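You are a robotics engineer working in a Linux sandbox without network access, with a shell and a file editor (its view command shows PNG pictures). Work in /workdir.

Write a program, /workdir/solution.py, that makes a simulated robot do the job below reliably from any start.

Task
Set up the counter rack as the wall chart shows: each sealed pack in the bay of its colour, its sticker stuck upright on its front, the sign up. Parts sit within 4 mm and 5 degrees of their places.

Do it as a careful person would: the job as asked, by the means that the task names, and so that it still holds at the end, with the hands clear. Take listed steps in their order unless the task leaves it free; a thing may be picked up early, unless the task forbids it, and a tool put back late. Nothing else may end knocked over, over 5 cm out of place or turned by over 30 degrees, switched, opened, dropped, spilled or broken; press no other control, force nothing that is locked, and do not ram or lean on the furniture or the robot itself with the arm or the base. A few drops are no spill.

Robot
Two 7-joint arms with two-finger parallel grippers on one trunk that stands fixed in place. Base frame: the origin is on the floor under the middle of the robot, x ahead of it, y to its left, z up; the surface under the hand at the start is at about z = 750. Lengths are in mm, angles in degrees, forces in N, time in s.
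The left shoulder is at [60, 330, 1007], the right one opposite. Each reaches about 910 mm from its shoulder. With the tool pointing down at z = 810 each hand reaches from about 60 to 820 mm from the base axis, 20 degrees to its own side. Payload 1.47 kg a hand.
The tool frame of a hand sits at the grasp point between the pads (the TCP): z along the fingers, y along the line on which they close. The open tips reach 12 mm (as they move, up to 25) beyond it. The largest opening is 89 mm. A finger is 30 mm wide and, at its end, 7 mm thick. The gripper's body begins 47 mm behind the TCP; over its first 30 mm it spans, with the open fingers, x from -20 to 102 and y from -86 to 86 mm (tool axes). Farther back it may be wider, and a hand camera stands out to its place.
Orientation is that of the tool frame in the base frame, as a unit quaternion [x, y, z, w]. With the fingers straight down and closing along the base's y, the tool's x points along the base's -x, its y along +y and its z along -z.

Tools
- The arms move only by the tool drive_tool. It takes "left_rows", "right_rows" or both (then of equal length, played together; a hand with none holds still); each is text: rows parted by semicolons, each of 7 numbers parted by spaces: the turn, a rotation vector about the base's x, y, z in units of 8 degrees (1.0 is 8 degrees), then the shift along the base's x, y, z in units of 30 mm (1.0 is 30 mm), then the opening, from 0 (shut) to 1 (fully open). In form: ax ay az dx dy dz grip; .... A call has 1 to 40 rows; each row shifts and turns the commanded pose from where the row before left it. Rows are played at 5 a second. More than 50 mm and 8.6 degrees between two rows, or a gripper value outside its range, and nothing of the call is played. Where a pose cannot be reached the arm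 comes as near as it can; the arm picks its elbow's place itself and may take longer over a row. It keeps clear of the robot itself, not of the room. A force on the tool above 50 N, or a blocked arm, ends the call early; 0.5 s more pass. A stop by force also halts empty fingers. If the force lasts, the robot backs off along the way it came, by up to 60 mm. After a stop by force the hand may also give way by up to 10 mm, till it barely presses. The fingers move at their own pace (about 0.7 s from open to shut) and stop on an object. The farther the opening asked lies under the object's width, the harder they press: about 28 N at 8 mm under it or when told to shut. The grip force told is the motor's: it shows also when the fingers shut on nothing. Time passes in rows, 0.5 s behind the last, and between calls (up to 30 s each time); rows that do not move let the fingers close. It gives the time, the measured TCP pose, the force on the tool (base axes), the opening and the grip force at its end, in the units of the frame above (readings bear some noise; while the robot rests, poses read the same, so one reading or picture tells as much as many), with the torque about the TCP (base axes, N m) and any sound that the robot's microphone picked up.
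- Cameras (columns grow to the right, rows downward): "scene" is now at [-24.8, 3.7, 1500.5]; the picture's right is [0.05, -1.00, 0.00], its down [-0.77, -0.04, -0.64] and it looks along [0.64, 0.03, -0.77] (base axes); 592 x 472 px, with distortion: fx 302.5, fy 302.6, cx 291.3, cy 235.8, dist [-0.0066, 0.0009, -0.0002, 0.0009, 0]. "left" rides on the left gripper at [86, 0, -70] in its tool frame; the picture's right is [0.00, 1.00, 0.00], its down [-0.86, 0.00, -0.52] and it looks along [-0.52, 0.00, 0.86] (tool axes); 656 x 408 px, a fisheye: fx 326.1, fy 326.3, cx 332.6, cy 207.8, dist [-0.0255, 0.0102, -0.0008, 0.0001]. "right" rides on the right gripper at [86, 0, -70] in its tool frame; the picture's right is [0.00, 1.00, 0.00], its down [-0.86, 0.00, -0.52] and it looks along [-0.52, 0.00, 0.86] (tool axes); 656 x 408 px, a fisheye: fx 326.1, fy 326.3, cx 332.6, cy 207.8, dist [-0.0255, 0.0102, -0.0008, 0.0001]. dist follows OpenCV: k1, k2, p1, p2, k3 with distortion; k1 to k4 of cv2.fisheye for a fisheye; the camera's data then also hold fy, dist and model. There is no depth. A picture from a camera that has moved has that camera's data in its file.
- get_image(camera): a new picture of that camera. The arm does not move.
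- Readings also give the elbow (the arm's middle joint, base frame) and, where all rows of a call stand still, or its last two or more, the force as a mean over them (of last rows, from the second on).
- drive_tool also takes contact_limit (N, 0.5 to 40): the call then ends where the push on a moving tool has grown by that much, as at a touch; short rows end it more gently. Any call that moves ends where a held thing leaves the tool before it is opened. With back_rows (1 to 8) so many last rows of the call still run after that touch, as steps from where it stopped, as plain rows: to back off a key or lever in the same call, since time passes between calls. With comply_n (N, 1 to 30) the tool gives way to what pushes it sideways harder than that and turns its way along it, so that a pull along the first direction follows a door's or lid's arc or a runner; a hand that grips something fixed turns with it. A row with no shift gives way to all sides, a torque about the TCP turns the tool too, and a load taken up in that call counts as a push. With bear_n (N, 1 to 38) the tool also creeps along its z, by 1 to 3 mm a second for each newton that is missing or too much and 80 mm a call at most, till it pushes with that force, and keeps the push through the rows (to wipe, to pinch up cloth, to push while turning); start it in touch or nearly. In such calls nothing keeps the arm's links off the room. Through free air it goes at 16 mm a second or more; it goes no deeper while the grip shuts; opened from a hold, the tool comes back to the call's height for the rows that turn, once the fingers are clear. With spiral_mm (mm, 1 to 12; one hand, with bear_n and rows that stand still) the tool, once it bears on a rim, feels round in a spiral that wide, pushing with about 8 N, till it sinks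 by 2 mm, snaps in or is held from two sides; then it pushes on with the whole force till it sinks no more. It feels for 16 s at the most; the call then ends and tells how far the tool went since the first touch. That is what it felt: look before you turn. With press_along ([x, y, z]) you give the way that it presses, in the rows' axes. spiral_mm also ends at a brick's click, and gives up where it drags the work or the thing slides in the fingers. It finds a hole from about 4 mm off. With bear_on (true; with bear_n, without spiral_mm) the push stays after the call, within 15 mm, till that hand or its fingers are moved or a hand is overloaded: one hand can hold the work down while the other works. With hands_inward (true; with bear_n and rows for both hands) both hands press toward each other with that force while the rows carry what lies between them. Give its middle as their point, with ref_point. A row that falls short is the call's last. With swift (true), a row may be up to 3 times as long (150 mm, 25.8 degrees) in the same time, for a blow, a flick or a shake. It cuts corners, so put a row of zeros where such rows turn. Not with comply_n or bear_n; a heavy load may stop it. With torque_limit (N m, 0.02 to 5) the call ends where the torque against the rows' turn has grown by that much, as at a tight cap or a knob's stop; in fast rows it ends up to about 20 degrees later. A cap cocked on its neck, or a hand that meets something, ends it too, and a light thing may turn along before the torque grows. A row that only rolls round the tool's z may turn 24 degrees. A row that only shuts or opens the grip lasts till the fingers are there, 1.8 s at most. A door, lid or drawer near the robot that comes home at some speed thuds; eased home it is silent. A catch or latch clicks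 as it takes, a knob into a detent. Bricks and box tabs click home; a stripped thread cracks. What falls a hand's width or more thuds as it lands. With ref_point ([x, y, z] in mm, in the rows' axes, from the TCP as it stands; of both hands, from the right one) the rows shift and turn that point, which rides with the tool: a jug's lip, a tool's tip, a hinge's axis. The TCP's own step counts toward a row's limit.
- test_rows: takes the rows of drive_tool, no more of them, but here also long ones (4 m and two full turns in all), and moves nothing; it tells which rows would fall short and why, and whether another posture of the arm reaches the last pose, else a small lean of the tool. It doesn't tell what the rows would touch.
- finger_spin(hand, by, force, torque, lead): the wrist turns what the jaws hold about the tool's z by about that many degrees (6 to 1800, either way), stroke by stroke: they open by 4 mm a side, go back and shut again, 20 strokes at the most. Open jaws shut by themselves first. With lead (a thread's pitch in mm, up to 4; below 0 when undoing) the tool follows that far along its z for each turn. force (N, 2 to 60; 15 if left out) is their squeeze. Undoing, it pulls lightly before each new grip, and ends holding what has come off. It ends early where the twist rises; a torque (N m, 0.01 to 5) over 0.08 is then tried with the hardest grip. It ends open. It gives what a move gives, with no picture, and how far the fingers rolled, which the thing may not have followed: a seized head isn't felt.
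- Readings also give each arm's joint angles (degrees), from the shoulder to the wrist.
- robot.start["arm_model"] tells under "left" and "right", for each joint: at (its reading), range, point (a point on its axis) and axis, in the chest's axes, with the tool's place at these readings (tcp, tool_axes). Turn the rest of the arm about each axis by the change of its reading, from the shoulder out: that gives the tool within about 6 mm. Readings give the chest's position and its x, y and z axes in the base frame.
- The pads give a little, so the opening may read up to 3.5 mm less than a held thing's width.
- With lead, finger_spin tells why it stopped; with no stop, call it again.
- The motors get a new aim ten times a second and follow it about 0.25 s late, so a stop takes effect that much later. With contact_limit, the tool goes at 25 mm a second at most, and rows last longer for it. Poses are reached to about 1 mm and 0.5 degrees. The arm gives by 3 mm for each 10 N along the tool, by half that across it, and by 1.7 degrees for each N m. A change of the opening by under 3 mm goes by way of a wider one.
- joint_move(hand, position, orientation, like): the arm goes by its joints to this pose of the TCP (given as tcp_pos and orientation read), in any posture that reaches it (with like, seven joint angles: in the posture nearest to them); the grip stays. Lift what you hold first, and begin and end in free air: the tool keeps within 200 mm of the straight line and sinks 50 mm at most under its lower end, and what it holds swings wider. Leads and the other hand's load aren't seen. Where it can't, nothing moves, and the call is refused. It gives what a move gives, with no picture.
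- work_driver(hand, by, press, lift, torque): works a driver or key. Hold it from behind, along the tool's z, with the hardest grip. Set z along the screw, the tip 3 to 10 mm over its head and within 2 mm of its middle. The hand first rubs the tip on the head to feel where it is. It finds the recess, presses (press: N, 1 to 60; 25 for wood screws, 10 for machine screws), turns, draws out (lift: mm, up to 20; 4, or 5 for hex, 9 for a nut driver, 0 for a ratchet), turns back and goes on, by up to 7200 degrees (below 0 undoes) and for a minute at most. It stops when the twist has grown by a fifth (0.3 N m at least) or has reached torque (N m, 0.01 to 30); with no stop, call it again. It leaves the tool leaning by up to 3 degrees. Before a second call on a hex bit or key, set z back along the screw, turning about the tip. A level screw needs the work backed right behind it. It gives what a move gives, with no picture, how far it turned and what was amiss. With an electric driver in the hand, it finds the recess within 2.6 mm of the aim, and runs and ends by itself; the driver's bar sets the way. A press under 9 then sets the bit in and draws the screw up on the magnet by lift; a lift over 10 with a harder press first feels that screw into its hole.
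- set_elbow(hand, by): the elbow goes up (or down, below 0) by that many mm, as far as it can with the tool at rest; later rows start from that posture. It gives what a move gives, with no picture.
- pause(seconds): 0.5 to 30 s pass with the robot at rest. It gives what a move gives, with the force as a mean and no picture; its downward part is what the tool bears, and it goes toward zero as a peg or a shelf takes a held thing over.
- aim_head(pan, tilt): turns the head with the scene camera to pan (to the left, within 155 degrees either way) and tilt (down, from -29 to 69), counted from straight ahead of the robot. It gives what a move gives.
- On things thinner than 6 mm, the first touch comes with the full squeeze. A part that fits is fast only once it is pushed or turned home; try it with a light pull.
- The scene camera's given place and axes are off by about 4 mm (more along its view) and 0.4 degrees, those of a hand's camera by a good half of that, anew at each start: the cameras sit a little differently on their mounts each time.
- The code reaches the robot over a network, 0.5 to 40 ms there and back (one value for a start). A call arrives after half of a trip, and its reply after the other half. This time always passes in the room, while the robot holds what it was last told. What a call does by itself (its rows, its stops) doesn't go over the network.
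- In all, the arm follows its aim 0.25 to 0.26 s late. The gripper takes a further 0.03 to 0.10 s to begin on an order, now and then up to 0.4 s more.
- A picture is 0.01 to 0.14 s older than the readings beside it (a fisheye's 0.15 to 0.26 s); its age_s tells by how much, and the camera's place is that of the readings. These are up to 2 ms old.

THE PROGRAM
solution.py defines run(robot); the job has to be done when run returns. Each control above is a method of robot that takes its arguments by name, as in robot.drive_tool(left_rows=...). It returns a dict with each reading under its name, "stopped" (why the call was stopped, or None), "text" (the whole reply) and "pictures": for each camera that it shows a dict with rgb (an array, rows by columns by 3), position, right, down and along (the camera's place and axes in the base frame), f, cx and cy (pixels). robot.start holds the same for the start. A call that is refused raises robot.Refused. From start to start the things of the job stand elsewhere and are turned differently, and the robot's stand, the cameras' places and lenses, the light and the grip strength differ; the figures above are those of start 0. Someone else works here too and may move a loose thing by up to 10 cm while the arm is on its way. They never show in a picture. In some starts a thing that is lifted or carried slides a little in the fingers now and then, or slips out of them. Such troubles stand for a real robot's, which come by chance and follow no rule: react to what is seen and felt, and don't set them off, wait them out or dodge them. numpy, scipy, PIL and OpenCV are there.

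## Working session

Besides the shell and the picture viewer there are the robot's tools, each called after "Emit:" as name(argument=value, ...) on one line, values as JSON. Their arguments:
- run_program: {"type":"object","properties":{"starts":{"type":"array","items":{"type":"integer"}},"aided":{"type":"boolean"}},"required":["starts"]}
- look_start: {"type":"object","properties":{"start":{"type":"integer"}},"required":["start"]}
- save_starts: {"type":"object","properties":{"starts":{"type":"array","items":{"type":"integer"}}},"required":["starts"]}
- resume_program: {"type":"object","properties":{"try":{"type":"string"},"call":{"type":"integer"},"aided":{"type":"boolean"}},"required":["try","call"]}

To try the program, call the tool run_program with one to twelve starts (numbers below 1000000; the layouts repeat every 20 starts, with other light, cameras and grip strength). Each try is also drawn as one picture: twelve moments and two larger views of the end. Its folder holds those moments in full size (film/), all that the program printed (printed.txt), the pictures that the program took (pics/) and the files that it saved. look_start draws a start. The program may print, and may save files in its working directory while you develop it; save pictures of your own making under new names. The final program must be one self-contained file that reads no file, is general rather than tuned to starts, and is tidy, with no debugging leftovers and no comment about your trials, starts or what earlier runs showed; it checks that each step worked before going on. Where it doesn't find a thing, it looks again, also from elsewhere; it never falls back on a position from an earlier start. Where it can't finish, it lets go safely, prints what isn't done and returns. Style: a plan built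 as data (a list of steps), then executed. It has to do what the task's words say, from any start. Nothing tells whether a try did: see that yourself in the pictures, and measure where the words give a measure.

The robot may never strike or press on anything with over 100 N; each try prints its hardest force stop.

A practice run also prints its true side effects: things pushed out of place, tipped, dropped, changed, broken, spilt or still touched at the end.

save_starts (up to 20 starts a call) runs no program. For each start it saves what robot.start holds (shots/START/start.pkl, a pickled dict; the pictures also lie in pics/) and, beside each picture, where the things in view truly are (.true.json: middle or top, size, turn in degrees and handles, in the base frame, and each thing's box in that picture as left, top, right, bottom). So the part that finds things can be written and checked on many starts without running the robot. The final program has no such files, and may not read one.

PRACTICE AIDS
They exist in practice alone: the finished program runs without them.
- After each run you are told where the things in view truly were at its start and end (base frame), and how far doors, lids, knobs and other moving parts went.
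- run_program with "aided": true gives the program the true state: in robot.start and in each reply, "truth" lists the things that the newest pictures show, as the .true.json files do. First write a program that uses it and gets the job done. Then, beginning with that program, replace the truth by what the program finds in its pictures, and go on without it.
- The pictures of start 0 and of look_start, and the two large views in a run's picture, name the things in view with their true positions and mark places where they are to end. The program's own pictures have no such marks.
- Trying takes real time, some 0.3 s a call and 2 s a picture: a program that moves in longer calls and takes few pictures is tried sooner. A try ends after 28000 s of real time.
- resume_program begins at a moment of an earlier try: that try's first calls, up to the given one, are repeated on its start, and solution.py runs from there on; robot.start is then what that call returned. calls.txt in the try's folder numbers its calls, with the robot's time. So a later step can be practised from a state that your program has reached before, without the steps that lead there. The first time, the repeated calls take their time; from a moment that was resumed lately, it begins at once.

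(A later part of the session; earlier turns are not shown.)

```bash
cd /workdir; cat src/f_parts.py src/g_stickers.py src/z_run.py
```

```text
# ---------------------------------------------------------------- putting parts into the rack

Way = namedtuple("Way", "thing side grasp place")
Handling = namedtuple("Handling", "opening squeeze width release entry")
HALF_TURN = Pose(R=turn(Z, 180))
SOCKET_BACK, SOCKET_FLOOR, SIGN_HEIGHT = 45.0, 12.0, 190.0

# Openings in mm. `entry` leads to the place, as offsets in the rack's axes; the part is looked at before each leg.
HANDLING = {Pack: Handling(66, 48, 56, 64, Rack.backrest.R @ np.transpose([(0, 42, 14), (0, 29, 1.7), (0, -0.5, 1.7)])),
            Post: Handling(32, 0, 14, 30, np.transpose([(0, 0, 130), (0, 0, 45), (0, 0, -10)])),
            Sign: Handling(42, 0, 23, 45, np.transpose([(0, 0, 45), (0, 0, 26), (0, 0, -2)]))}


def corner_drop(lean):
    """How far a leaning finger's lower corner lies under the middle of its tip."""
    return 15 * np.sin(np.radians(lean))


def pack_ways(pack, seat):
    return [Way(pack, side, leaning_grasp((0, -8, corner_drop(lean) - 10.5), Y, lean, 55), seat)
            for side in ("left", "right") for lean in (30, 20, 40, 12)]


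def post_ways(posts, along):
    sides = ("left", "right") if along < 0 else ("right", "left")
    return [Way(post, side, end * leaning_grasp((50, 0, corner_drop(lean) - 5), X, lean, 14),
                Pose((along, SOCKET_BACK, SOCKET_FLOOR + 85), axes_from(-X, Y) if side == "left" else axes_from(X, -Y)) * end)
            for side in sides for lean in (45, 35) for post in posts for end in (Pose(), HALF_TURN)]


def sign_ways(sign):
    return [Way(sign, side, end * leaning_grasp((0, 0, 26 - depth), toward, lean, 23), Pose((0, SOCKET_BACK, SIGN_HEIGHT)) * end)
            for side, toward in (("right", X), ("left", -X)) for lean, depth in ((45, 28), (50, 22), (35, 30)) for end in (Pose(), HALF_TURN)]


class Fitter:
    """Takes parts from the table and fits them into the rack."""
    HOVER = 70 * Z

    def __init__(self, cell):
        self.cell, self.taken_from = cell, None

    def entry(self, way):
        """The part's poses on its way in."""
        return [self.cell.rack.pose * way.place.shifted(offset) for offset in HANDLING[type(way.thing)].entry.T]

    def room_to_grasp(self, way, pose):
        skin = skin_of(hand_solids(HANDLING[type(way.thing)].opening), 10)
        descent = [(pose * way.grasp).shifted(share * self.HOVER) for share in (0, 0.2, 0.5, 1)]
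        return self.cell.clearance(self.cell.hands[way.side], skin, descent, way.thing)

    def plan(self, ways):
        """The first way that leaves room for the hand and is easy on the arm, else the easiest one; with its route and path."""
        plans = []
        for way in ways:
            free = self.room_to_grasp(way, way.thing.pose)
            if free < 4:
                continue
            pick, entry = way.thing.pose * way.grasp, [pose * way.grasp for pose in self.entry(way)]
            skin = np.vstack([skin_of(hand_solids(HANDLING[type(way.thing)].width), 25), way.grasp.inverse()(skin_of(way.thing.shape))])
            yaw = rotvec(entry[0].R @ pick.R.T)[2]
            for winding in (0, -np.sign(yaw)):
                route = self.cell.route(skin, pick, entry[0], winding, way.thing)
                path = [pick.shifted(self.HOVER), pick, *thinned(route, 2 + len(route) // 4), *entry]
                cost = self.cell.hands[way.side].arm.posture(path)[1] + 6 * max(0, 8 - free)
                plans += [(cost, way, route, path)] * int(cost < 80)
                if cost < 20:
                    return way, route, path
        return min(plans, key=lambda plan: plan[0])[1:] if plans else None

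    def drag_free(self, ways):
        """Slides a hemmed-in part over the table, under a fingertip, to where it can be grasped."""
        cell = self.cell
        for length, way, bearing in itertools.product((40, 70, 100), ways[:4], range(0, 360, 30)):
            thing, by, hand = way.thing, length * turn(Z, bearing) @ X, cell.hands[way.side]
            skin, end = skin_of(thing.shape), thing.pose.shifted(by)
            hemmed = cell.clearance(hand, skin, [thing.pose], thing)
            if (thing.draggable and cell.is_on_table(end.p) and self.room_to_grasp(way, end) > 12
                    and cell.clearance(hand, skin, between([thing.pose, end], 10, 10), thing) > min(8, hemmed)):
                for roll in (Pose(), HALF_TURN):
                    touch = thing.pose * thing.draggable * roll * Pose(-tip_reach(0) * Z)
                    path = [touch.shifted(self.HOVER), touch, touch.shifted(by)]
                    if cell.clearance(hand, skin_of(hand_solids(0)), path, thing) > 5 and hand.arm.posture(path)[1] < 60:
                        cell.go(hand, *path, opening=0)
                        hand.feel(touch.shifted(4 * Z))
                        hand.press(-Z)
                        hand.press(-Z, hand.aim.shifted(by))
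                        hand.move(hand.aim.shifted(self.HOVER), step=12)
                        return cell.put(thing, end)
        raise Trouble(f"there is no way to grasp the {ways[0].thing.name}")

    def approach(self, ways):
        """Brings a hand over a part, till a close look shows the part where the plan takes it to be."""
        cell = self.cell
        for _ in range(8):
            plan = self.plan(ways)
            if not plan:
                self.drag_free(ways)
                continue
            way, route, path = plan
            hand, planned = cell.hands[way.side], way.thing.pose
            cell.park(cell.other(hand))
            cell.go(hand, *path, opening=HANDLING[type(way.thing)].opening)
            views = [cell.look(hand)]
            if not cell.track(way.thing, views):
                raise Trouble(f"the {way.thing.name} isn't where it was")
            cell.track_neighbours(way.thing, views)
            if max(way.thing.pose.gap(planned)) < 8 and self.room_to_grasp(way, way.thing.pose) > 2:
                if hand.reaches(path):
                    return hand, way, route
                ways = [other for other in ways if other is not way]
        raise Trouble(f"the {ways[0].thing.name} can't be approached")

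    def pick_up(self, hand, way):
        thing, handling, pick = way.thing, HANDLING[type(way.thing)], way.thing.pose * way.grasp
        hand.move(pick.shifted(self.HOVER - 10 * Z), step=10)
        if hand.feel(pick):
            hand.grip(handling.squeeze)
        if not self.holds(hand, thing):
            hand.grip(handling.opening)
            hand.move(hand.aim.shifted(self.HOVER), step=10)
            raise Trouble(f"the fingers didn't get round the {thing.name}")
        hand.load, hand.hold, self.taken_from = thing, way.grasp.inverse(), thing.pose

    @staticmethod
    def holds(hand, thing):
        return abs(hand.width - HANDLING[type(thing)].width + 1) < 3.5

    def carry(self, hand, goal):
        """Takes the held part over everything to a pose."""
        skin = np.vstack([skin_of(hand_solids(hand.width), 25), hand.hold(skin_of(hand.load.shape))])
        goal = goal * hand.hold.inverse()
        routes = [self.cell.route(skin, hand.aim, goal, winding, hand.load) for winding in (0, 1, -1)]
        hand.move(*min(routes, key=lambda route: hand.arm.follow(route[::4], hand.joints) + len(route) / 4), goal, step=16)

    def put_down(self, hand):
        """Lays the held part back where it was taken from."""
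        self.cell.park(self.cell.other(hand))
        self.carry(hand, self.taken_from.shifted(15 * Z))
        hand.feel(self.taken_from * hand.hold.inverse())
        self.let_go(hand)

    def watch(self, hand, target):
        """Turns a hand's camera on the place that the other hand works at."""
        rack, holder = self.cell.rack.pose, self.cell.other(hand)
        aside = 1.2 if isinstance(holder.load, Pack) else 0.3
        along = rack.R @ (aside * hand.outward[1], 1, -0.45 * np.hypot(aside, 1))
        self.cell.go(hand, viewpoint(target, along, 280), opening=FULL_OPENING)

    def measure(self, hand):
        """Sees where the rack stands, and how the part sits in the fingers."""
        cell, thing = self.cell, hand.load
        if not self.holds(hand, thing):
            raise Trouble(f"the {thing.name} has left the fingers")
        views = [cell.look(hand), cell.look(cell.other(hand))]
        if not cell.track(cell.rack, views):
            raise Trouble("the rack isn't where it was")
        pose, fit = cell.refit(thing, views, hand.pose.p)
        if fit > thing.least_fit:
            thing.pose, hand.hold = pose, hand.pose.inverse() * pose

    def insert(self, hand, way):
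        for _ in range(3):
            for leg in (1, 2):
                self.measure(hand)
                entry = [pose * hand.hold.inverse() for pose in self.entry(way)]
                if not hand.feel(*entry[leg - 1:leg + 1], step=4):
                    break
            if hand.load.pose.gap(self.cell.rack.pose * way.place)[0] < 14:
                return
            hand.move(hand.aim.shifted(entry[1].p - entry[2].p), entry[0], step=8)
        raise Trouble(f"the {way.thing.name} won't go in")

    def let_go(self, hand):
        thing, hand.load = hand.load, None
        hand.grip(HANDLING[type(thing)].release)
        hand.move(hand.aim * Pose(-55 * Z), step=10)

    def install(self, ways):
        cell = self.cell
        ways = [way for way in ways if way.thing.pose and not way.thing.place]
        if not ways:
            raise Trouble("the part isn't to be seen")
        hand, way, route = self.approach(ways)
        self.pick_up(hand, way)
        hand.move(*route, self.entry(way)[0] * way.grasp, step=16)
        self.watch(cell.other(hand), self.entry(way)[1].p)
        self.insert(hand, way)
        self.let_go(hand)
        way.thing.place = way.place
        cell.put(cell.rack, cell.rack.pose)
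        if not self.sits_right(way.thing, [cell.look(hand), cell.look(cell.other(hand))]):
            raise Trouble(f"the {way.thing.name} doesn't sit right")

    def sits_right(self, thing, views):
        pose, fit = thing.fit(self.cell.unblocked(views, thing), thing.pose, (3, 3, 3, 2, 2, 2))
        distance, angle = pose.gap(thing.pose)
        return True


# ---------------------------------------------------------------- sticking the stickers on

class Labeller:
    """The right hand peels a sticker off by its free top third, the tab, and lays its foot on the pack.

    The left hand's fingertip pins the foot while the right one lets go, and then dabs the rest down."""
    TAB = Pose((0, 22 / 3, 0))
    HANGING = 88 / 3

    def __init__(self, cell):
        self.cell, self.right, self.left = cell, cell.hands["right"], cell.hands["left"]
        along = turn(Z, -20) @ -Y
        self.pinch = Pose((5, 3.2 + corner_drop(20), 0) - tip_reach(0) * along, axes_from(along, Z))

    @staticmethod
    def fingertip(face, x, y, height):
        """The left tool's pose with the edge of its shut fingertips at that point over the face."""
        along = turn(Z, -15) @ turn(Y, -60) @ -Z
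        axes = axes_from(along, np.cross(along, Z))
        return face * Pose((x, y, height) - axes @ (-15, 0, tip_reach(0)), axes)

    def laying(self, face, angle):
        """The tab's poses while the sticker is laid, at an angle to the face: over it, touching, and with its foot flat."""
        touching = turn(X, angle) @ (0, self.HANGING, 0) - 22 * Y
        return [face * Pose(point, turn(X, angle)) for point in (touching + 12 * Z, touching, (0, 5.6, 7))]

    def face(self, sticker):
        return self.cell.packs[sticker.flavour].pose * Pose((0, 1, 13))

    def find_on_liner(self, sticker):
        cell, stand = self.cell, self.cell.stand
        if not stand.pose:
            raise Trouble("the sticker stand isn't to be seen")
        for _ in range(3):
            liner = stand.pose * stand.liner
            cell.go(self.right, viewpoint(liner.p, stand.pose.R @ (0, 1, -1.1), 220), opening=40)
            views = [cell.look(self.right)]
            if cell.track(stand, views) and (stand.pose * stand.liner).gap(liner)[0] < 40:
                liner = stand.pose * stand.liner
                pose, likeness = sticker.seek(views, [liner * Pose((x, y, 0)) for x in range(-90, 91, 2) for y in (-3, 0, 3)])
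                sticker.pose, fit = sticker.fit(views, pose, (4, 2, 2, 0, 0, 0))
                if likeness > 0.3 and fit > 0.5:
                    return
        raise Trouble(f"the {sticker.name} isn't on its stand")

    def peel(self, sticker, onward):
        cell, hand = self.cell, self.right
        for _ in range(3):
            self.find_on_liner(sticker)
            pinch = sticker.pose * self.TAB * Pose(0.7 * Z, turn(X, 30)) * self.pinch
            cell.go(hand, pinch * Pose(-45 * Z), pinch, pinch.shifted(100 * Z), *onward, opening=20)
            pose, fit = sticker.fit(cell.unblocked([cell.look(hand)], cell.stand), sticker.pose, (2, 2, 2, 0, 0, 0))
            if fit > 0.4 and pose.gap(sticker.pose)[0] < 4 and hand.feel(pinch, step=6):
                break
            hand.move(pinch * Pose(-45 * Z))
        else:
            raise Trouble(f"the {sticker.name} can't be pinched")
        hand.grip(0)
        hand.move(pinch.shifted(sticker.pose.R @ (0, -3, 20)), step=3)
        sticker.on_liner = False
        hand.load, hand.hold = sticker, (self.TAB * Pose(1.2 * Y) * self.pinch).inverse()

    def measure(self, sticker):
        """Sees where the rack stands, and how the sticker sits in the fingers."""
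        cell, views = self.cell, [self.cell.look(self.left)]
        if not cell.track(cell.rack, views):
            raise Trouble("the rack isn't where it was")
        slides = [sticker.pose * flat(x, y, 0, angle) for x, y, angle in grid(range(-10, 11, 2), range(-10, 11, 2), range(-20, 21, 4))]
        pose, likeness = sticker.seek(views, slides)
        pose, fit = sticker.fit(views, pose, (4, 4, 0, 0, 0, 4), reaches=(6, 4, 3, 2))
        if likeness < 0.2 or fit < 0.5:
            raise Trouble(f"the {sticker.name} isn't seen in the fingers")
        self.right.hold = self.right.pose.inverse() * pose

    def stick(self, sticker):
        cell, right, left = self.cell, self.right, self.left
        plans = [[tab * self.pinch for tab in self.laying(self.face(sticker), angle)] for angle in range(40, 61, 5)]
        choice = np.argmin([right.arm.posture(path)[1] + 10 * k for k, path in enumerate(plans)])
        waiting = self.fingertip(self.face(sticker), -6, -15.5, 12) * Pose(-110 * Z)
        cell.go(left, waiting, waiting * Pose(120 * Z), opening=0)
        self.peel(sticker, plans[choice])
        skin = np.vstack([skin_of(hand_solids(0), 25), right.hold(skin_of(sticker.shape))])
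        right.move(*cell.route(skin, right.aim, plans[choice][0], 0), plans[choice][0], step=16)
        self.measure(sticker)
        face = self.face(sticker)
        right.move(*[tab * (right.hold * self.TAB).inverse() for tab in self.laying(face, 40 + 5 * choice)], step=3)
        left.move(self.fingertip(face, -6, -15.5, 12) * Pose(-20 * Z))
        left.move(self.fingertip(face, -6, -15.5, 12), self.fingertip(face, -6, -15.5, 3), step=4)
        left.press(-face.z, bear_on=True)
        right.load = None
        right.grip(8)
        right.move(right.aim.shifted(6 * face.y + face.z), right.aim.shifted(22 * face.y + face.z), step=2.5)
        right.move(right.aim * Pose(-60 * Z))
        left.aim = left.pose
        for y in (0, 15):
            left.move(left.aim.shifted(4 * face.z), self.fingertip(face, -2, y, 4), step=5)
            left.press(-face.z)
        left.move(left.aim.shifted(12 * face.z), waiting)
        sticker.place = cell.rack.pose.inverse() * face
        cell.put(cell.rack, cell.rack.pose)
        if not self.sits_right(sticker, [cell.look(left)]):
            raise Trouble(f"the {sticker.name} doesn't sit right")

    def sits_right(self, sticker, views):
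        pose, fit = sticker.fit(views, sticker.pose, (4, 4, 0, 0, 0, 4))
        return True


# ---------------------------------------------------------------- the job

Step = namedtuple("Step", "title action subject")
TRIES = 3


class Job:
    def __init__(self, robot):
        self.cell = Cell(robot)
        self.fitter, self.labeller = Fitter(self.cell), Labeller(self.cell)

    def plan(self):
        """The chart's steps in its order. The packs nearest to the robot come first, which frees those behind them."""
        cell, install = self.cell, self.fitter.install
        packs = sorted(cell.packs.values(), key=lambda pack: pack.pose.p[0] if pack.pose else np.inf)
        return [*[Step(f"seat the {pack.name}", install, pack_ways(pack, cell.rack.seat(pack.flavour))) for pack in packs],
                *[Step(f"stick on the {sticker.name}", self.labeller.stick, sticker) for sticker in cell.stickers.values()],
                Step("stand the left post", install, post_ways(cell.posts, -120)),
                Step("stand the right post", install, post_ways(cell.posts, 120)),
                Step("put up the sign", install, sign_ways(cell.sign))]

    def free_hands(self):
        for hand in self.cell.hands.values():
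            hand.aim = hand.pose
            if type(hand.load) in HANDLING and self.fitter.holds(hand, hand.load):
                self.fitter.put_down(hand)
            hand.load = None
            if hand.pose.p[2] < TABLE + 200:
                hand.drive(hand.aim * Pose(-40 * Z), step=8)
        for hand in self.cell.hands.values():
            self.cell.park(hand)

    def carry_out(self, step):
        for attempt in range(TRIES):
            try:
                if attempt:
                    self.free_hands()
                    self.cell.survey()
                step.action(step.subject)
                return True
            except Trouble as trouble:
                print(f"{step.title}: {trouble}")
        return False


def run(robot):
    job = Job(robot)
    job.cell.survey()
    for step in job.plan():
        if not job.carry_out(step):
            print(f"Not done: {step.title}")
            break
    job.free_hands()
```

```bash
cd /workdir; cat devtail.py; cat dev.py; cat tmp/plan.py; cat mk.sh ed.py py; ls runs | tail -30
```

```text
import pickle, time, traceback
np.set_printoptions(suppress=True,precision=1,linewidth=200)
LOG=open('log.txt','w',buffering=1)
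TIMES={}
def log(*a): print(*a,file=LOG)
NAMES={'tart':'tart','pillow':'pillow biscuit','berry':'berry biscuit','matcha':'matcha biscuit'}
def tname(th):
    if isinstance(th,Pack): return 'sealed %s pack'%NAMES[th.flavour.name]
    if isinstance(th,Sticker): return NAMES[th.flavour.name]+' sticker'
    return {'rack':'counter rack','sign':'shop sign','post':'sign post','bowl':'weighing bowl'}.get(th.name,th.name)
class Spy:
    def __init__(s,r):
        s.r=r; s.start=r.start; s.Refused=r.Refused; s.truth={}; s.n=0; s.last=dict(r.start); s.upd(r.start); s.cell=None; s.views=[]
    def upd(s,rep):
        T={}
        for t in rep.get('truth') or []: T.setdefault(t['name'],[]).append(t)
        for k,v in T.items(): s.truth[k]=(s.n,v)
        s.last.update(rep)
    def __getattr__(s,name):
        def f(**k):
            s.n+=1; t1=time.time()
            try: rep=getattr(s.r,name)(**k); TIMES[name]=TIMES.get(name,0)+time.time()-t1
            except s.Refused as e: log('  #%d'%s.n,name,'REFUSED',e); raise
            s.upd(rep); who='/'.join(f.name for f in traceback.extract_stack()[-5:-1] if f.name not in('move','drive','picture','w','<listcomp>','_note'))
            if name=='get_image':
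                c=k['camera']; C=s.cell
                st={'hands':{n:(h.mount_error and (h.mount_error.p,h.mount_error.R),h.table_colour,h.load and h.load.name) for n,h in C.hands.items()},
                    'things':[(t.name,t.pose and (t.pose.p,t.pose.R),t.place and (t.place.p,t.place.R)) for t in C.things+list(C.stickers.values())]}
                pickle.dump((rep['pictures'][c],rep.get('truth'),{a:b for a,b in s.last.items() if a not in('pictures','truth','arm_model')},c,st),open('%03d.pkl'%s.n,'wb'))
                log('  #%d'%s.n,'pic',c[0],who)
            elif name=='test_rows':
                if 'fall short' in rep['text']: log('  #%d'%s.n,'test',who,rep['text'][:150])
            elif name!='pause':
                h=k.get('hand') or ('left' if 'left_rows' in k else 'right')
                snd=[l for l in rep['text'].split('\n') if 'sound' in l or 'heard' in l]
                log('  #%d'%s.n,name[:5],h[0],who,np.round(rep[h+'_tcp_pos']).astype(int),'F',rep[h+'_wrist_force'],'w',rep[h+'_grip_width'],('STOP '+rep['stopped'][:200].replace('the force on the tool changed by as much as was asked','TOUCH').split('; the commanded')[0]) if rep['stopped'] else '',*snd, np.round(rep[h+'_joint angles']).astype(int) if name=='joint_move' else '')
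            return rep
        return f
    def err(s,th,pose,frame=None):
        n,ts=s.truth.get(tname(th),(0,[]))
        if not ts or pose is None or s.n-n>3: return '?'
        c=pose((0,0,{'rack':46,'sticker stand':30,'bowl':34}.get(th.name,0)))
        t=min(ts,key=lambda t:np.linalg.norm(c-t['centre'])); d=(c-t['centre'])@(frame or pose).R
        y=(np.degrees(np.arctan2(pose.x[1],pose.x[0]))-t['yaw']+90)%180-90
        return '%s y%.1f t%.0f/%d'%(d,y,angle_between(pose.z,Z),t['tilt'])
def wrap(cls,name,after,before=None):
    old=getattr(cls,name)
    def w(self,*a,**k):
        b=before(self,*a,**k) if before else None
        r=old(self,*a,**k); after(self,r,b,*a,**k); return r
    setattr(cls,name,w)
_run=run
def run(robot):
    S=Spy(robot); t0=time.time()
    wrap(Cell,'__init__',lambda c,*a:setattr(S,'cell',c))
    def keep(th,r,b,*a,**k): th.lastfit=r[1]; th.lastpose=r[0]
    wrap(Thing,'fit',keep)
    wrap(Cell,'track',lambda c,r,b,th,v:log('E track',th.name,r,'fit %.2f'%th.lastfit,'moved',np.array(th.pose.gap(b)),'err',S.err(th,th.pose)),lambda c,th,v:th.pose)
    wrap(Cell,'find_all',lambda c,*a:log('E found',[(t.name,t.pose and t.pose.p[:2].round().tolist()) for t in c.things if not t.place]))
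    wrap(Cell,'refit',lambda c,r,b,th,*a:log('E refit',th.name,'fit %.2f'%r[1],'moved',(th.pose.inverse()*r[0]).p,rotvec(th.pose.R.T@r[0].R),'err',S.err(th,r[0]),'was',S.err(th,th.pose)))
    for K in (Fitter,Labeller):
        wrap(K,'sits_right',lambda f,r,b,th,v:log('E sits',th.name,r,'fit %.2f'%th.lastfit,'off',(th.pose.inverse()*th.lastpose).p,rotvec(th.pose.R.T@th.lastpose.R),'err',S.err(th,th.lastpose),'target-true',S.err(th,th.pose)))
    wrap(Labeller,'find_on_liner',lambda f,r,b,th:log('E liner',th.name,'fit %.2f'%th.lastfit,'err',S.err(th,th.pose)))
    wrap(Labeller,'measure',lambda f,r,b,th:log('E held',th.name,'fit %.2f'%th.lastfit,'moved',(b.inverse()*th.lastpose).p,rotvec(b.R.T@th.lastpose.R),'err',S.err(th,th.lastpose)),lambda f,th:th.pose)
    wrap(Fitter,'plan',lambda f,r,b,ways:log('E plan',r and (r[0].thing.name,r[0].side,[i for i,x in enumerate(ways) if x is r[0]],len(r[1]))))
    if 'cheat' in globals(): cheat(S)
    old=Trouble.__init__
    def noisy(self,*a): log('E TROUBLE',*a); old(self,*a)
    Trouble.__init__=noisy
    import builtins
    globals()['print']=lambda *a,**k:(builtins.print(*a,**k) if k else builtins.print('E >>',*a,file=LOG))
    wrap(Job,'carry_out',lambda *a:0,lambda j,st:log('E >>',st.title))
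    try: _run(S)
    except Exception: log('E CRASH',traceback.format_exc()); builtins.print('CRASH')
    finally: log('E END clock',S.last.get('clock'),'calls',S.n,'real %.0f'%(time.time()-t0),'cpu %.0f'%time.process_time(),{k:round(v) for k,v in TIMES.items()})
import pickle,sys,glob,os,json
for f in sorted(glob.glob('/workdir/src/[a-y]_*.py')): exec(compile(open(f).read(),f,'exec'))
np.set_printoptions(suppress=True,precision=2,linewidth=170)
def load(f): return pickle.load(open(f,'rb'))
def start(s): return load(f'/workdir/shots/{s}/start.pkl')
def mounts(s):
    st=start(s); return {h:mount_error_from(st['pictures'][h],st[h+'_grip_width'])[0] for h in ('left','right')}
def save(f,im,gain=1.0): cv2.imwrite(f,cv2.cvtColor(np.clip(im*float(gain),0,255).astype(np.uint8),cv2.COLOR_RGB2BGR))
def gridview(v,T,a0,a1,b0,b1,res=0.25,step=10,gain=1.5,label=''):
    a=np.arange(a0,a1,res)+res/2; b=np.arange(b1,b0,-res)-res/2
    P=T(np.stack(np.broadcast_arrays(a[None,:],b[:,None],0),-1))
    im=v.sample(v.rgb,v.project(P),cv2.INTER_CUBIC)
    im=np.clip(im*float(gain),0,255).astype(np.uint8); ov=im.copy()
    for a in range(int(np.ceil(a0/step))*step,int(a1)+1,step):
        x=int(round((a-a0)/res-.5)); cv2.line(ov,(x,0),(x,im.shape[0]),(0,255,255),1)
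    for b in range(int(np.ceil(b0/step))*step,int(b1)+1,step):
        y=int(round((b1-b)/res-.5)); cv2.line(ov,(0,y),(im.shape[1],y),(0,255,255),1)
    im=cv2.addWeighted(im,0.75,ov,0.25,0)
    for a in range(int(np.ceil(a0/step/2))*step*2,int(a1)+1,step*2):
        cv2.putText(im,str(a),(int((a-a0)/res)-8,im.shape[0]-3),0,0.38,(255,255,0),1)
    for b in range(int(np.ceil(b0/step/2))*step*2,int(b1)+1,step*2):
        cv2.putText(im,str(b),(0,int((b1-b)/res)+4),0,0.38,(255,255,0),1)
    cv2.putText(im,label,(30,14),0,0.5,(255,255,255),1)
    return im
def tile(ims,cols):
    h=max(i.shape[0] for i in ims); w=max(i.shape[1] for i in ims)
    ims=[np.pad(i,((0,h-i.shape[0]),(0,w-i.shape[1]),(0,0))) for i in ims]
    while len(ims)%cols: ims.append(ims[0]*0)
    return np.vstack([np.hstack(ims[i:i+cols]) for i in range(0,len(ims),cols)])
def overlay(v,segs,k=2,gain=1.4,crop=None,flip=True,col=(0,255,255)):
    im=np.clip(cv2.resize(v.rgb,None,fx=k,fy=k,interpolation=cv2.INTER_CUBIC)*gain,0,255).astype(np.uint8); U=[]
    for a,b in segs:
        uv=(v.project(np.linspace(a,b,12))+.5)*k-.5; U.append(uv)
        cv2.polylines(im,[np.round(np.clip(uv,-5000,5000)*8).astype(np.int32)],False,col,1,cv2.LINE_AA,3)
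    if crop and U:
        U=np.vstack(U); lo=np.maximum(U.min(0)-crop,0).astype(int); hi=(U.max(0)+crop).astype(int); im=im[lo[1]:hi[1],lo[0]:hi[0]]
    return np.ascontiguousarray(im[::-1,::-1]) if flip else im
def segs_of(T,e): return [(T(m-h*.8),T(m+h*.8)) for m,h in zip(e.middle,e.half)]
def tri(obs):
    A=np.zeros((3,3)); B=np.zeros(3)
    for v,uv in obs:
        d=v.rays(uv); M=np.eye(3)-np.outer(d,d); A+=M; B+=M@v.pose.p
    P=np.linalg.solve(A,B)
    return P,np.array([np.linalg.norm(v.project(P)-uv) for v,uv in obs])
def truth(s):
    T={}
    for c in ['scene','left','right']:
        for t in json.load(open(f'/workdir/shots/{s}/pics/000_{c}.true.json'))['things']:
            if not any(u['centre']==t['centre'] for u in T.get(t['name'],[])): T.setdefault(t['name'],[]).append(t)
    return T
def tpose(t): return flat(*t['centre'],t['yaw'])
NAMES={'tart':'tart','pillow':'pillow biscuit','berry':'berry biscuit','matcha':'matcha biscuit'}
def survey(s):
    D=glob.glob(f'/workdir/runs/*_start{s}/start.pkl')[0][:-10]; st=load(D+'/start.pkl')
    M={h:mount_error_from(st['pictures'][h],st[h+'_grip_width'])[0] for h in ('left','right')}; M['scene']=Pose()
    out={}; T={}
    for tag,h in (('L1','left'),('L2','left'),('R1','right'),('S','scene')):
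        p,t,rd=load(glob.glob(f'{D}/*_{tag}.pkl')[0]); out[tag]=(p,M[h],h,rd)
        for x in t or []:
            if not any(np.linalg.norm(np.subtract(u['centre'],x['centre']))<5 for u in T.get(x['name'],[])): T.setdefault(x['name'],[]).append(x)
    return out,T
def _rays(self, pixels):
    xy = (np.asarray(pixels, float) - self.centre) / self.focal
    radius = np.linalg.norm(xy, axis=-1, keepdims=True) + 1e-9
    angle = radius
    for _ in range(6):
        angle = radius / (self._bend(angle) if self.fisheye else 1 + self.dist[0] * angle ** 2)
    angle = angle if self.fisheye else np.arctan(angle)
    return np.concatenate([xy / radius * np.sin(angle), np.cos(angle)], -1) @ self.pose.R.T
View.rays=_rays
def rpose(rd,h): return Pose(rd[h+'_tcp_pos'],Rotation.from_quat(rd[h+'_orientation']).as_matrix())
def mkview(p,M,h,rd,W=GREY):
    v=View(p,M,W)
    if h=='scene': return v
    w=rd[h+'_grip_width']; return v.without([b.carried(rpose(rd,h)) for b in finger_solids(w)+body_solids(w)[:4]])
def sviews(s):
    o,T=survey(s); W={h:mkview(*o[t]).table_colour() for h,t in (('left','L2'),('right','R1'),('scene','S'))}
    return {t:mkview(*o[t],W[o[t][2]]) for t in o},T
def rec(run,n):
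    p,t,rd,c,st=load(glob.glob(f'/workdir/runs/{run}')[0]+'/%03d.pkl'%n); m,W,ld=st['hands'][c]
    o='left' if c=='right' else 'right'
    v=View(p,Pose(*m) if m else Pose(),W); raw=copy.copy(v)
    v=v.without([b.carried(rpose(rd,c)) for b in hand_solids(rd[c+'_grip_width'])[:8]]+[b.carried(rpose(rd,o)) for b in hand_solids(rd[o+'_grip_width'])])
    v.T={}
    for x in t or []: v.T.setdefault(x['name'],[]).append(x)
    v.rd,v.side,v.st=rd,c,st; v.things={}
    for name,po,pl in st['things']: v.things.setdefault(name,[]).append(po and Pose(*po))
    return v
def im8(v,gain=1.2): return np.ascontiguousarray(np.clip(v.rgb[::-1,::-1]*gain,0,255).astype(np.uint8))
def pics(run):
    out=[]; step=''
    for l in open(glob.glob(f'/workdir/runs/{run}')[0]+'/log.txt'):
        if l.startswith('E >>'): step=l[5:].strip()
        if ' pic ' in l: w=l.split(); out.append((int(w[0][1:]),w[2],w[3],step))
    return out
def truepack(v,k):
    t=v.T['sealed %s pack'%NAMES[k]][0]; return tpose(t)*Pose(R=turn(X,t['tilt']))
exec(open('dev.py').read()); exec(open('src/z_run.py').read())
import time
class Fake:
    def __init__(s,st): s.start=st
for s in map(int,sys.argv[1:]):
    T=truth(s)
    if s<10: T.update(survey(20+s)[1])
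    cell=Cell(Fake(start(s))); t0=time.time()
    cell.rack.pose=tpose(T['counter rack'][0]).shifted(-46*Z); cell.rack.bays=dict(zip(FLAVOURS,Rack.bay_middles))
    for f,p in cell.packs.items(): p.pose=tpose(T['sealed %s pack'%NAMES[f.name]][0])
    cell.sign.pose=tpose(T['shop sign'][0])
    if 'weighing bowl' in T: cell.bowl.pose=tpose(T['weighing bowl'][0]); cell.bowl.pose.p[2]=TABLE
    if 'sticker stand' in T: cell.stand.pose=tpose(T['sticker stand'][0]); cell.stand.pose.p[2]=TABLE
    for p,t in zip(cell.posts,T['sign post']): p.pose=flat(*t['centre'],t['yaw']+YAWFIX if (YAWFIX:=45) else 0)
    F=Fitter(cell); out=[]
    for step in make_plan(cell):
        if isinstance(step.subject,list):
            ways=[w for w in step.subject if not w.thing.place]; t1=time.time(); pl=F.plan(ways)
            if pl:
                w,route,path=pl; h=cell.hands[w.side]
                out.append('%s:%s%d n%d c%.0f f%.0f h%.0f %.0fs'%(step.title.split()[-2][:3],w.side[0],[i for i,x in enumerate(ways) if x is w][0],len(route),h.arm.posture(path)[1],min(99,F.room_to_grasp(w,w.thing.pose)),max(p.p[2] for p in route)-750,time.time()-t1))
            else: w=ways[0]; out.append(step.title.split()[-2]+':NONE')
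            w.thing.place=w.place; cell.put(cell.rack,cell.rack.pose)
    print(s,' | '.join(out),flush=True)
#!/bin/bash
cd /workdir
if [ -z "$1" ]; then cat src/[a-z]_*.py > solution.py; else cat src/[a-z]_*.py devtail.py "$@" > solution.py; fi
python3 -m py_compile solution.py
def sub(f,a,b):
    f='/workdir/src/'+f if not f.startswith('/') else f
    s=open(f).read(); assert s.count(a)==1,(f,s.count(a),a); open(f,'w').write(s.replace(a,b))
def span(f,a,b,new):
    f='/workdir/src/'+f; s=open(f).read(); i=s.index(a); j=s.index(b,i) if b else len(s); open(f,'w').write(s[:i]+new+s[j:])
#!/bin/bash
cd /workdir; PYTHONPATH=/workdir:$PYTHONPATH exec python3 "$@"
017_start2
018_start2
019_start2
020_start2
021_start2
022_start2
023_start20
023_start21
023_start22
023_start23
023_start24
023_start25
023_start26
023_start27
023_start28
023_start29
024_start14
024_start3
025_start14
025_start3
025_start5
025_start8
026_start0
026_start1
026_start10
026_start11
026_start12
026_start18
026_start2
026_start4
```

View /workdir/start0/pics/000_scene.png

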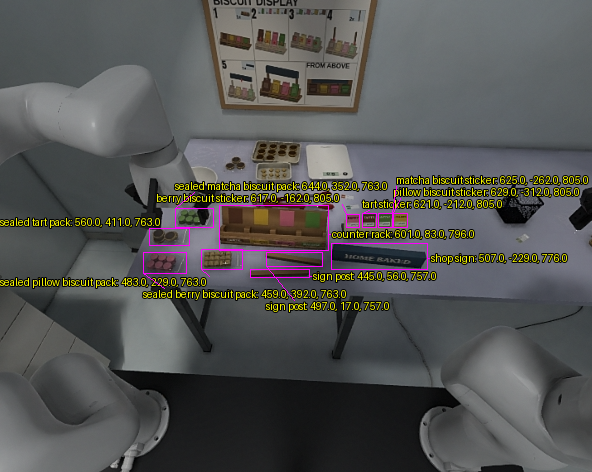

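```bash
cd /workdir; cut -c1-230 runs/026_start0/log.txt | head -150
```

```text
  #1 joint r run/survey/go/swing [ 440 -300 1070] F [0.6, -0.1, -0.4] w 88.8  [  70  -34  -49  118  -25   86 -152]
  #3 pic r run/survey/look
  #4 joint r survey/park/go/swing [ 330 -560 1080] F [0.3, 0.0, -0.2] w 88.8  [-55 -25  11 122   5  82 135]
  #6 drive l survey/go [ 438   30 1069] F [0.6, -1.2, -0.4] w 89.1  
  #8 pic l run/survey/look
  #9 joint l run/survey/go/swing [ 440  319 1070] F [-0.5, 0.5, -0.5] w 89.1  [  68  -34  -50  118  -25   87 -154]
  #11 pic l run/survey/look
  #12 joint l survey/park/go/swing [ 330  560 1080] F [0.1, -0.5, -0.4] w 89.1  [-54 -25  11 122   4  82 135]
E track rack True fit 0.83 moved [1.  0.1] err [ 0.9 -1.2  0. ] y-0.2 t0/0
E found [('rack', [600.0, 82.0]), ('sign', [506.0, -230.0]), ('sticker stand', [622.0, -237.0]), ('bowl', [768.0, 367.0]), ('tart pack', [555.0, 408.0]), ('pillow pack', [481.0, 227.0]), ('berry pack', [458.0, 390.0]), ('matcha pa
E >> seat the berry pack
E plan ('berry pack', 'left', [0], 37)
  #14 drive l approach/go [458 387 849] F [0.1, -0.1, 0.1] w 66.1  
  #16 pic l install/approach/look
E track berry pack True fit 0.45 moved [1.9 0.2] err [-0.1  0.3  0. ] y-0.3 t0/0
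  #18 drive l install/pick_up [459 388 839] F [0.3, -0.7, -0.3] w 66.1  
  #19 drive l install/pick_up/feel [458 388 780] F [0.5, 1.1, 0.0] w 66.1  
  #20 drive l install/pick_up/grip [458 388 780] F [-0.3, 0.7, 0.5] w 56.1  
  #21 drive l carry_out/install [589  41 893] F [0.1, -0.8, -0.3] w 56.1  
  #22 drive l carry_out/install [588  42 877] F [0.0, -0.1, 0.4] w 56.1  
  #24 drive r watch/go [512 -68 955] F [-0.3, 0.1, 0.0] w 88.8  
  #26 pic l insert/measure/look
  #28 pic r insert/measure/look
E track rack True fit 0.73 moved [0.9 0.1] err [ 0.2 -0.6  0. ] y-0.4 t0/0
E truepack berry pack [-1.  -7.1 -5.5] 1
  #29 drive l install/insert/feel [595  43 869] F [0.1, 0.3, -0.7] w 56.1  
  #31 pic l insert/measure/look
  #33 pic r insert/measure/look
E track rack True fit 0.76 moved [0.1 0.1] err [ 0.2 -0.5  0. ] y-0.5 t0/0
E truepack berry pack [ 0.1 -0.4 -0.4] 0
  #34 drive l install/insert/feel [581  43 845] F [2.3, 0.1, 2.6] w 56.1  
  #35 drive l install/let_go/grip [580  43 843] F [0.0, 0.6, -0.7] w 64.2  
  #36 drive l install/let_go [553  44 891] F [-1.0, 0.0, 0.6] w 64.2  
  #38 pic l carry_out/install/look
  #40 pic r carry_out/install/look
E sits berry pack True fit 0.45 off [ 0.5  2.1 -1.9] [-0.2 -0.1  1. ] err [-0.3  1.1 -0.1] y-0.0 t60/60 target-true [-0.9 -1.   1.8] y-0.5 t60/60
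E >> seat the pillow pack
E plan ('pillow pack', 'left', [0], 41)
  #42 drive r park/go [ 329 -559 1081] F [0.8, 0.1, -0.6] w 88.8  
  #43 drive l approach/go [ 552   44 1026] F [0.2, 0.3, 0.3] w 66.0  
  #44 joint l install/approach/go/swing [ 482  224 1025] F [-0.4, 0.0, -0.7] w 66.0  [ -1   4  30 104 -26  91 130]
  #45 drive l approach/go [481 223 848] F [0.2, 0.0, 0.3] w 66.0  
  #47 pic l install/approach/look
E track pillow pack True fit 0.41 moved [2.4 0.6] err [0.3 0.7 0. ] y0.4 t0/0
  #49 drive l install/pick_up [483 224 839] F [0.5, -0.6, 0.2] w 66.0  
  #50 drive l install/pick_up/feel [484 226 778] F [0.4, -0.5, 0.0] w 66.0  
  #51 drive l install/pick_up/grip [484 226 778] F [-0.6, 0.2, -0.2] w 56.0  
  #52 drive l carry_out/install [583 134 894] F [-0.2, 0.1, -0.1] w 56.0  
  #53 drive l carry_out/install [593 124 877] F [-0.4, -0.1, -0.6] w 56.0  
  #55 drive r watch/go [513  15 955] F [0.0, -0.8, -0.1] w 88.8  
  #57 pic l insert/measure/look
  #59 pic r insert/measure/look
E track rack True fit 0.74 moved [0.7 0.3] err [-0.3 -0.9  0. ] y-0.2 t0/0
E truepack pillow pack [ 0.1 -0.4  0.8] 0
  #60 drive l install/insert/feel [597 124 860] F [-0.4, -0.1, -0.5] w 56.0  
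  #62 pic l insert/measure/look
  #64 pic r insert/measure/look
E track rack True fit 0.74 moved [0.4 0.3] err [-0.1 -0.7  0. ] y-0.5 t0/0
E truepack pillow pack [ 0.1  0.1 -0.4] 0
  #65 drive l install/insert/feel [585 124 836] F [2.4, 0.6, 1.8] w 56.0  
  #66 drive l install/let_go/grip [585 124 835] F [0.3, 0.2, -0.4] w 64.0  
  #67 drive l install/let_go [556 125 882] F [-0.2, -1.1, 0.5] w 64.0  
  #69 pic l carry_out/install/look
  #71 pic r carry_out/install/look
E sits pillow pack True fit 0.81 off [0.5 0.8 1.3] [ 0.3 -0.   0.6] err [1.3 0.2 2.3] y-0.2 t60/60 target-true [ 0.8 -0.5  1. ] y-0.5 t60/60
E >> seat the tart pack
E plan ('tart pack', 'left', [0], 41)
  #73 drive r park/go [ 330 -560 1082] F [0.0, -0.5, 0.6] w 88.8  
  #74 drive l approach/go [ 555  123 1024] F [-1.0, -0.1, 0.5] w 66.0  
  #75 joint l install/approach/go/swing [ 555  406 1026] F [0.4, -0.7, 0.1] w 66.0  [ -6   5  11 105 -32  76 106]
  #76 drive l approach/go [555 404 849] F [0.0, 0.2, 0.1] w 66.0  
  #78 pic l install/approach/look
E track tart pack True fit 0.26 moved [2.5 2.3] err [2.9 1.1 0. ] y0.4 t0/0
  #80 drive l install/pick_up [558 406 838] F [0.1, -0.2, 0.1] w 66.0  
  #81 drive l install/pick_up/feel [558 407 778] F [-0.2, 0.2, 0.0] w 66.0  
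  #82 drive l install/pick_up/grip [558 407 778] F [-0.5, 0.2, 0.2] w 56.0  
  #83 drive l carry_out/install [592 217 900] F [0.4, 0.4, -0.6] w 56.0  
  #84 drive l carry_out/install [595 201 878] F [-0.2, 0.9, -0.1] w 56.0  
  #86 drive r watch/go [516  96 956] F [0.1, 0.6, 0.7] w 88.8  
  #88 pic l insert/measure/look
  #90 pic r insert/measure/look
E track rack True fit 0.84 moved [0.1 0.1] err [-0.1 -0.8  0. ] y-0.4 t0/0
E truepack tart pack [-0.4 -2.3 -5.1] 2
  #91 drive l install/insert/feel [596 202 865] F [0.4, -0.5, -0.7] w 56.0  
  #93 pic l insert/measure/look
  #95 pic r insert/measure/look
E track rack True fit 0.84 moved [0.1 0. ] err [-0.1 -0.7  0. ] y-0.4 t0/0
E truepack tart pack [ 0.3  0.5 -0.2] -0
  #96 drive l install/insert/feel [582 202 840] F [2.8, -0.3, 3.0] w 56.0  
  #97 drive l install/let_go/grip [582 202 839] F [-0.5, 0.0, -0.2] w 63.9  
  #98 drive l install/let_go [555 202 888] F [-0.1, -0.4, 0.3] w 63.9  
  #100 pic l carry_out/install/look
  #102 pic r carry_out/install/look
E sits tart pack True fit 0.88 off [ 3.3  1.3 -0. ] [ 0.2  0.5 -0.9] err [2.1 0.7 1.2] y-0.4 t60/60 target-true [-1.2 -0.6  1.2] y-0.4 t60/60
E >> seat the matcha pack
E plan None
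  #103 drive l drag_free/go [ 556  202 1025] F [-0.6, -0.7, -0.3] w 0.1  
  #104 joint l approach/drag_free/go/swing [ 642  364 1025] F [0.2, 0.2, -0.2] w 0.1  [-5 22  2 79 -1 79 -5]
  #105 drive l drag_free/go [642 361 868] F [0.7, -0.3, 0.1] w 0.1  
  #106 drive l approach/drag_free/feel [644 364 805] F [-0.3, -0.2, -0.7] w 0.1  
  #107 drive l approach/drag_free/press [644 364 800] F [-1.3, 0.2, 3.4] w 0.1  
  #108 drive l approach/drag_free/press [604 364 800] F [1.2, 0.7, 1.6] w 0.1  
  #109 drive l approach/drag_free [604 364 869] F [1.3, -0.3, -0.8] w 0.1  
E plan ('matcha pack', 'left', [1], 37)
  #111 drive r park/go [ 330 -560 1080] F [-0.6, -0.7, 0.5] w 88.8  
  #113 drive l approach/go [601 350 847] F [0.5, 0.1, -0.3] w 65.8  
  #115 pic l install/approach/look
E track matcha pack True fit 0.36 moved [2.7 0.6] err [0.7 0.7 0. ] y0.1 t0/0
  #117 drive l install/pick_up [602 352 836] F [0.4, -0.1, -0.1] w 65.8  
  #118 drive l install/pick_up/feel [602 352 777] F [0.1, 0.0, -0.4] w 65.8  
  #119 drive l install/pick_up/grip [603 351 777] F [-0.8, 1.0, -0.5] w 56.0  
  #120 drive l carry_out/install [588   2 933] F [-0.4, -1.1, -1.0] w 56.0  
  #121 drive l carry_out/install [587 -36 874] F [0.0, -0.5, -0.1] w 56.0  
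  #123 drive r watch/go [ 510 -144  954] F [0.2, 0.2, 0.3] w 88.8  
  #125 pic l insert/measure/look
  #127 pic r insert/measure/look
E track rack True fit 0.72 moved [0.9 0.1] err [-1.  -0.6  0. ] y-0.5 t0/0
E truepack matcha pack [ 0.3 -1.5  1.5] 0
  #128 drive l install/insert/feel [592 -35 855] F [-0.1, -0.3, -0.3] w 56.0  
  #130 pic l insert/measure/look
  #132 pic r insert/measure/look
E track rack True fit 0.78 moved [1. 0.] err [-0.1 -0.3  0. ] y-0.5 t0/0
E truepack matcha pack [ 0.2 -0.4 -0.7] 0
  #133 drive l install/insert/feel [580 -36 834] F [1.9, -1.5, 2.0] w 56.0  
  #134 drive l install/let_go/grip [580 -36 834] F [0.5, -0.6, 0.1] w 64.2  
  #135 drive l install/let_go [543 -35 873] F [-0.3, -0.1, 0.5] w 64.2  
  #137 pic l carry_out/install/look
  #139 pic r carry_out/install/look
E sits matcha pack True fit 0.56 off [ 0.4  1.5 -1.5] [ 0.4 -0.1  0.1] err [1.2 0.6 0.2] y-0.5 t60/60 target-true [ 0.8 -0.9  1.7] y-0.5 t60/60
E >> stick on the tart sticker
  #140 drive l stick/go [ 543  -34 1024] F [-0.8, 0.2, -0.2] w 0.0  
  #141 joint l carry_out/stick/go/swing [ 518  317 1025] F [-0.9, 0.4, -0.1] w 0.0  [-12  -3 -13 127  64  79 168]
  #142 drive l stick/go [518 317 890] F [-0.4, -0.1, 0.5] w 0.0  
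  #143 drive r find_on_liner/go [ 510 -146 1024] F [0.1, -0.7, 0.1] w 40.0  
  #144 joint r find_on_liner/go/swing [ 571 -241 1025] F [0.7, -0.6, 0.0] w 40.0  [  -9   -1   19  111   -1   58 -174]
  #145 drive r find_on_liner/go [ 572 -241  917] F [-0.3, -0.8, -0.6] w 40.0  
  #147 pic r find_on_liner/look
E track sticker stand True fit 1.00 moved [0.6 0.4] err [-0.4 -1.3  0. ] y-0.2 t0/0
E liner tart sticker fit 1.00 err [-0.3 -0.7  0.6] y-0.2 t60/60
  #148 drive r peel/go [ 572 -241 1027] F [0.3, 0.4, 0.2] w 19.9  
  #149 joint r stick/peel/go/swing [ 626 -240 1025] F [-0.1, 0.2, 0.0] w 19.9  [ 1 19  0 85 20 78 82]
  #150 drive r peel/go [ 625 -240  884] F [0.6, 0.0, 0.6] w 19.9  
  #152 pic r stick/peel/look
  #153 drive r stick/peel/feel [ 624 -225  842] F [-0.4, -0.1, 0.7] w 19.9  
  #154 drive r stick/peel/grip [ 626 -225  844] F [0.6, -0.7, 1.4] w 0.5  
  #155 drive r stick/peel [ 604 -226  850] F [-0.4, -0.3, 0.2] w 0.5  
  #156 drive r carry_out/stick [555 191 879] F [0.4, 0.3, 0.0] w 0.5  
  #158 pic l measure/look
E track rack True fit 0.92 moved [0.7 0.3] err [0.5 0.  0. ] y-0.2 t0/0
E held tart sticker fit 1.00 moved [0.  1.5 0. ] [-0.   0.   0.9] err [-0.6  0.3  0.1] y-0.4 t100/100
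```

```bash
cd /workdir; for s in 1 10 11 12 2 4; do echo == $s; grep -E "TROUBLE|>>|CRASH|END" runs/026_start$s/log.txt | cut -c1-170 | tail -12; done
```

```text
== 1
E >> seat the pillow pack
E >> seat the berry pack
E TROUBLE the rack isn't where it was
E >> seat the berry pack: the rack isn't where it was
E TROUBLE the rack isn't where it was
E >> seat the berry pack: the rack isn't where it was
E TROUBLE the rack isn't where it was
E >> seat the berry pack: the rack isn't where it was
E >> Not done: seat the berry pack
E END clock 323.1 calls 152 real 578 cpu 40 {'test_rows': 26, 'drive_tool': 282, 'pause': 39, 'get_image': 66, 'joint_move': 109}
== 10
E >> seat the pillow pack
E TROUBLE the pillow pack isn't where it was
E >> seat the pillow pack: the pillow pack isn't where it was
E >> seat the tart pack
E TROUBLE the tart pack isn't where it was
E >> seat the tart pack: the tart pack isn't where it was
E TROUBLE the tart pack isn't where it was
E >> seat the tart pack: the tart pack isn't where it was
E TROUBLE the tart pack isn't where it was
E >> seat the tart pack: the tart pack isn't where it was
E >> Not done: seat the tart pack
E END clock 400.1 calls 185 real 638 cpu 79 {'joint_move': 126, 'pause': 53, 'get_image': 77, 'test_rows': 55, 'drive_tool': 243}
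== 11
E >> seat the pillow pack
E TROUBLE the rack isn't where it was
E >> seat the pillow pack: the rack isn't where it was
E TROUBLE the rack isn't where it was
E >> seat the pillow pack: the rack isn't where it was
E TROUBLE the fingers didn't get round the pillow pack
E >> seat the pillow pack: the fingers didn't get round the pillow pack
E >> Not done: seat the pillow pack
E END clock 218.8 calls 104 real 370 cpu 41 {'test_rows': 12, 'drive_tool': 151, 'pause': 28, 'get_image': 42, 'joint_move': 92}
== 12
E TROUBLE the fingers didn't get round the pillow pack
E >> seat the pillow pack: the fingers didn't get round the pillow pack
E >> seat the tart pack
E >> seat the matcha pack
E TROUBLE the matcha pack isn't where it was
E >> seat the matcha pack: the matcha pack isn't where it was
E TROUBLE the matcha pack isn't where it was
E >> seat the matcha pack: the matcha pack isn't where it was
E TROUBLE the matcha pack isn't where it was
E >> seat the matcha pack: the matcha pack isn't where it was
E >> Not done: seat the matcha pack
E END clock 542.7 calls 221 real 833 cpu 120 {'joint_move': 257, 'pause': 59, 'get_image': 89, 'test_rows': 35, 'drive_tool': 270}
== 2
E >> seat the berry pack
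E >> seat the pillow pack
E >> seat the tart pack
E TROUBLE the tart pack won't go in
E >> seat the tart pack: the tart pack won't go in
E TROUBLE the right hand didn't arrive (out of reach)
E >> seat the tart pack: the right hand didn't arrive (out of reach)
E TROUBLE the tart pack won't go in
E >> seat the tart pack: the tart pack won't go in
E >> Not done: seat the tart pack
E END clock 309.0 calls 194 real 612 cpu 33 {'joint_move': 58, 'pause': 78, 'get_image': 107, 'test_rows': 24, 'drive_tool': 297}
== 4
E >> seat the pillow pack
E TROUBLE the rack isn't where it was
E >> seat the pillow pack: the rack isn't where it was
E >> seat the berry pack
E TROUBLE there is no way to grasp the berry pack
E >> seat the berry pack: there is no way to grasp the berry pack
E TROUBLE there is no way to grasp the berry pack
E >> seat the berry pack: there is no way to grasp the berry pack
E TROUBLE there is no way to grasp the berry pack
E >> seat the berry pack: there is no way to grasp the berry pack
E >> Not done: seat the berry pack
E END clock 251.3 calls 115 real 465 cpu 49 {'joint_move': 112, 'pause': 38, 'get_image': 57, 'test_rows': 27, 'drive_tool': 166}
```

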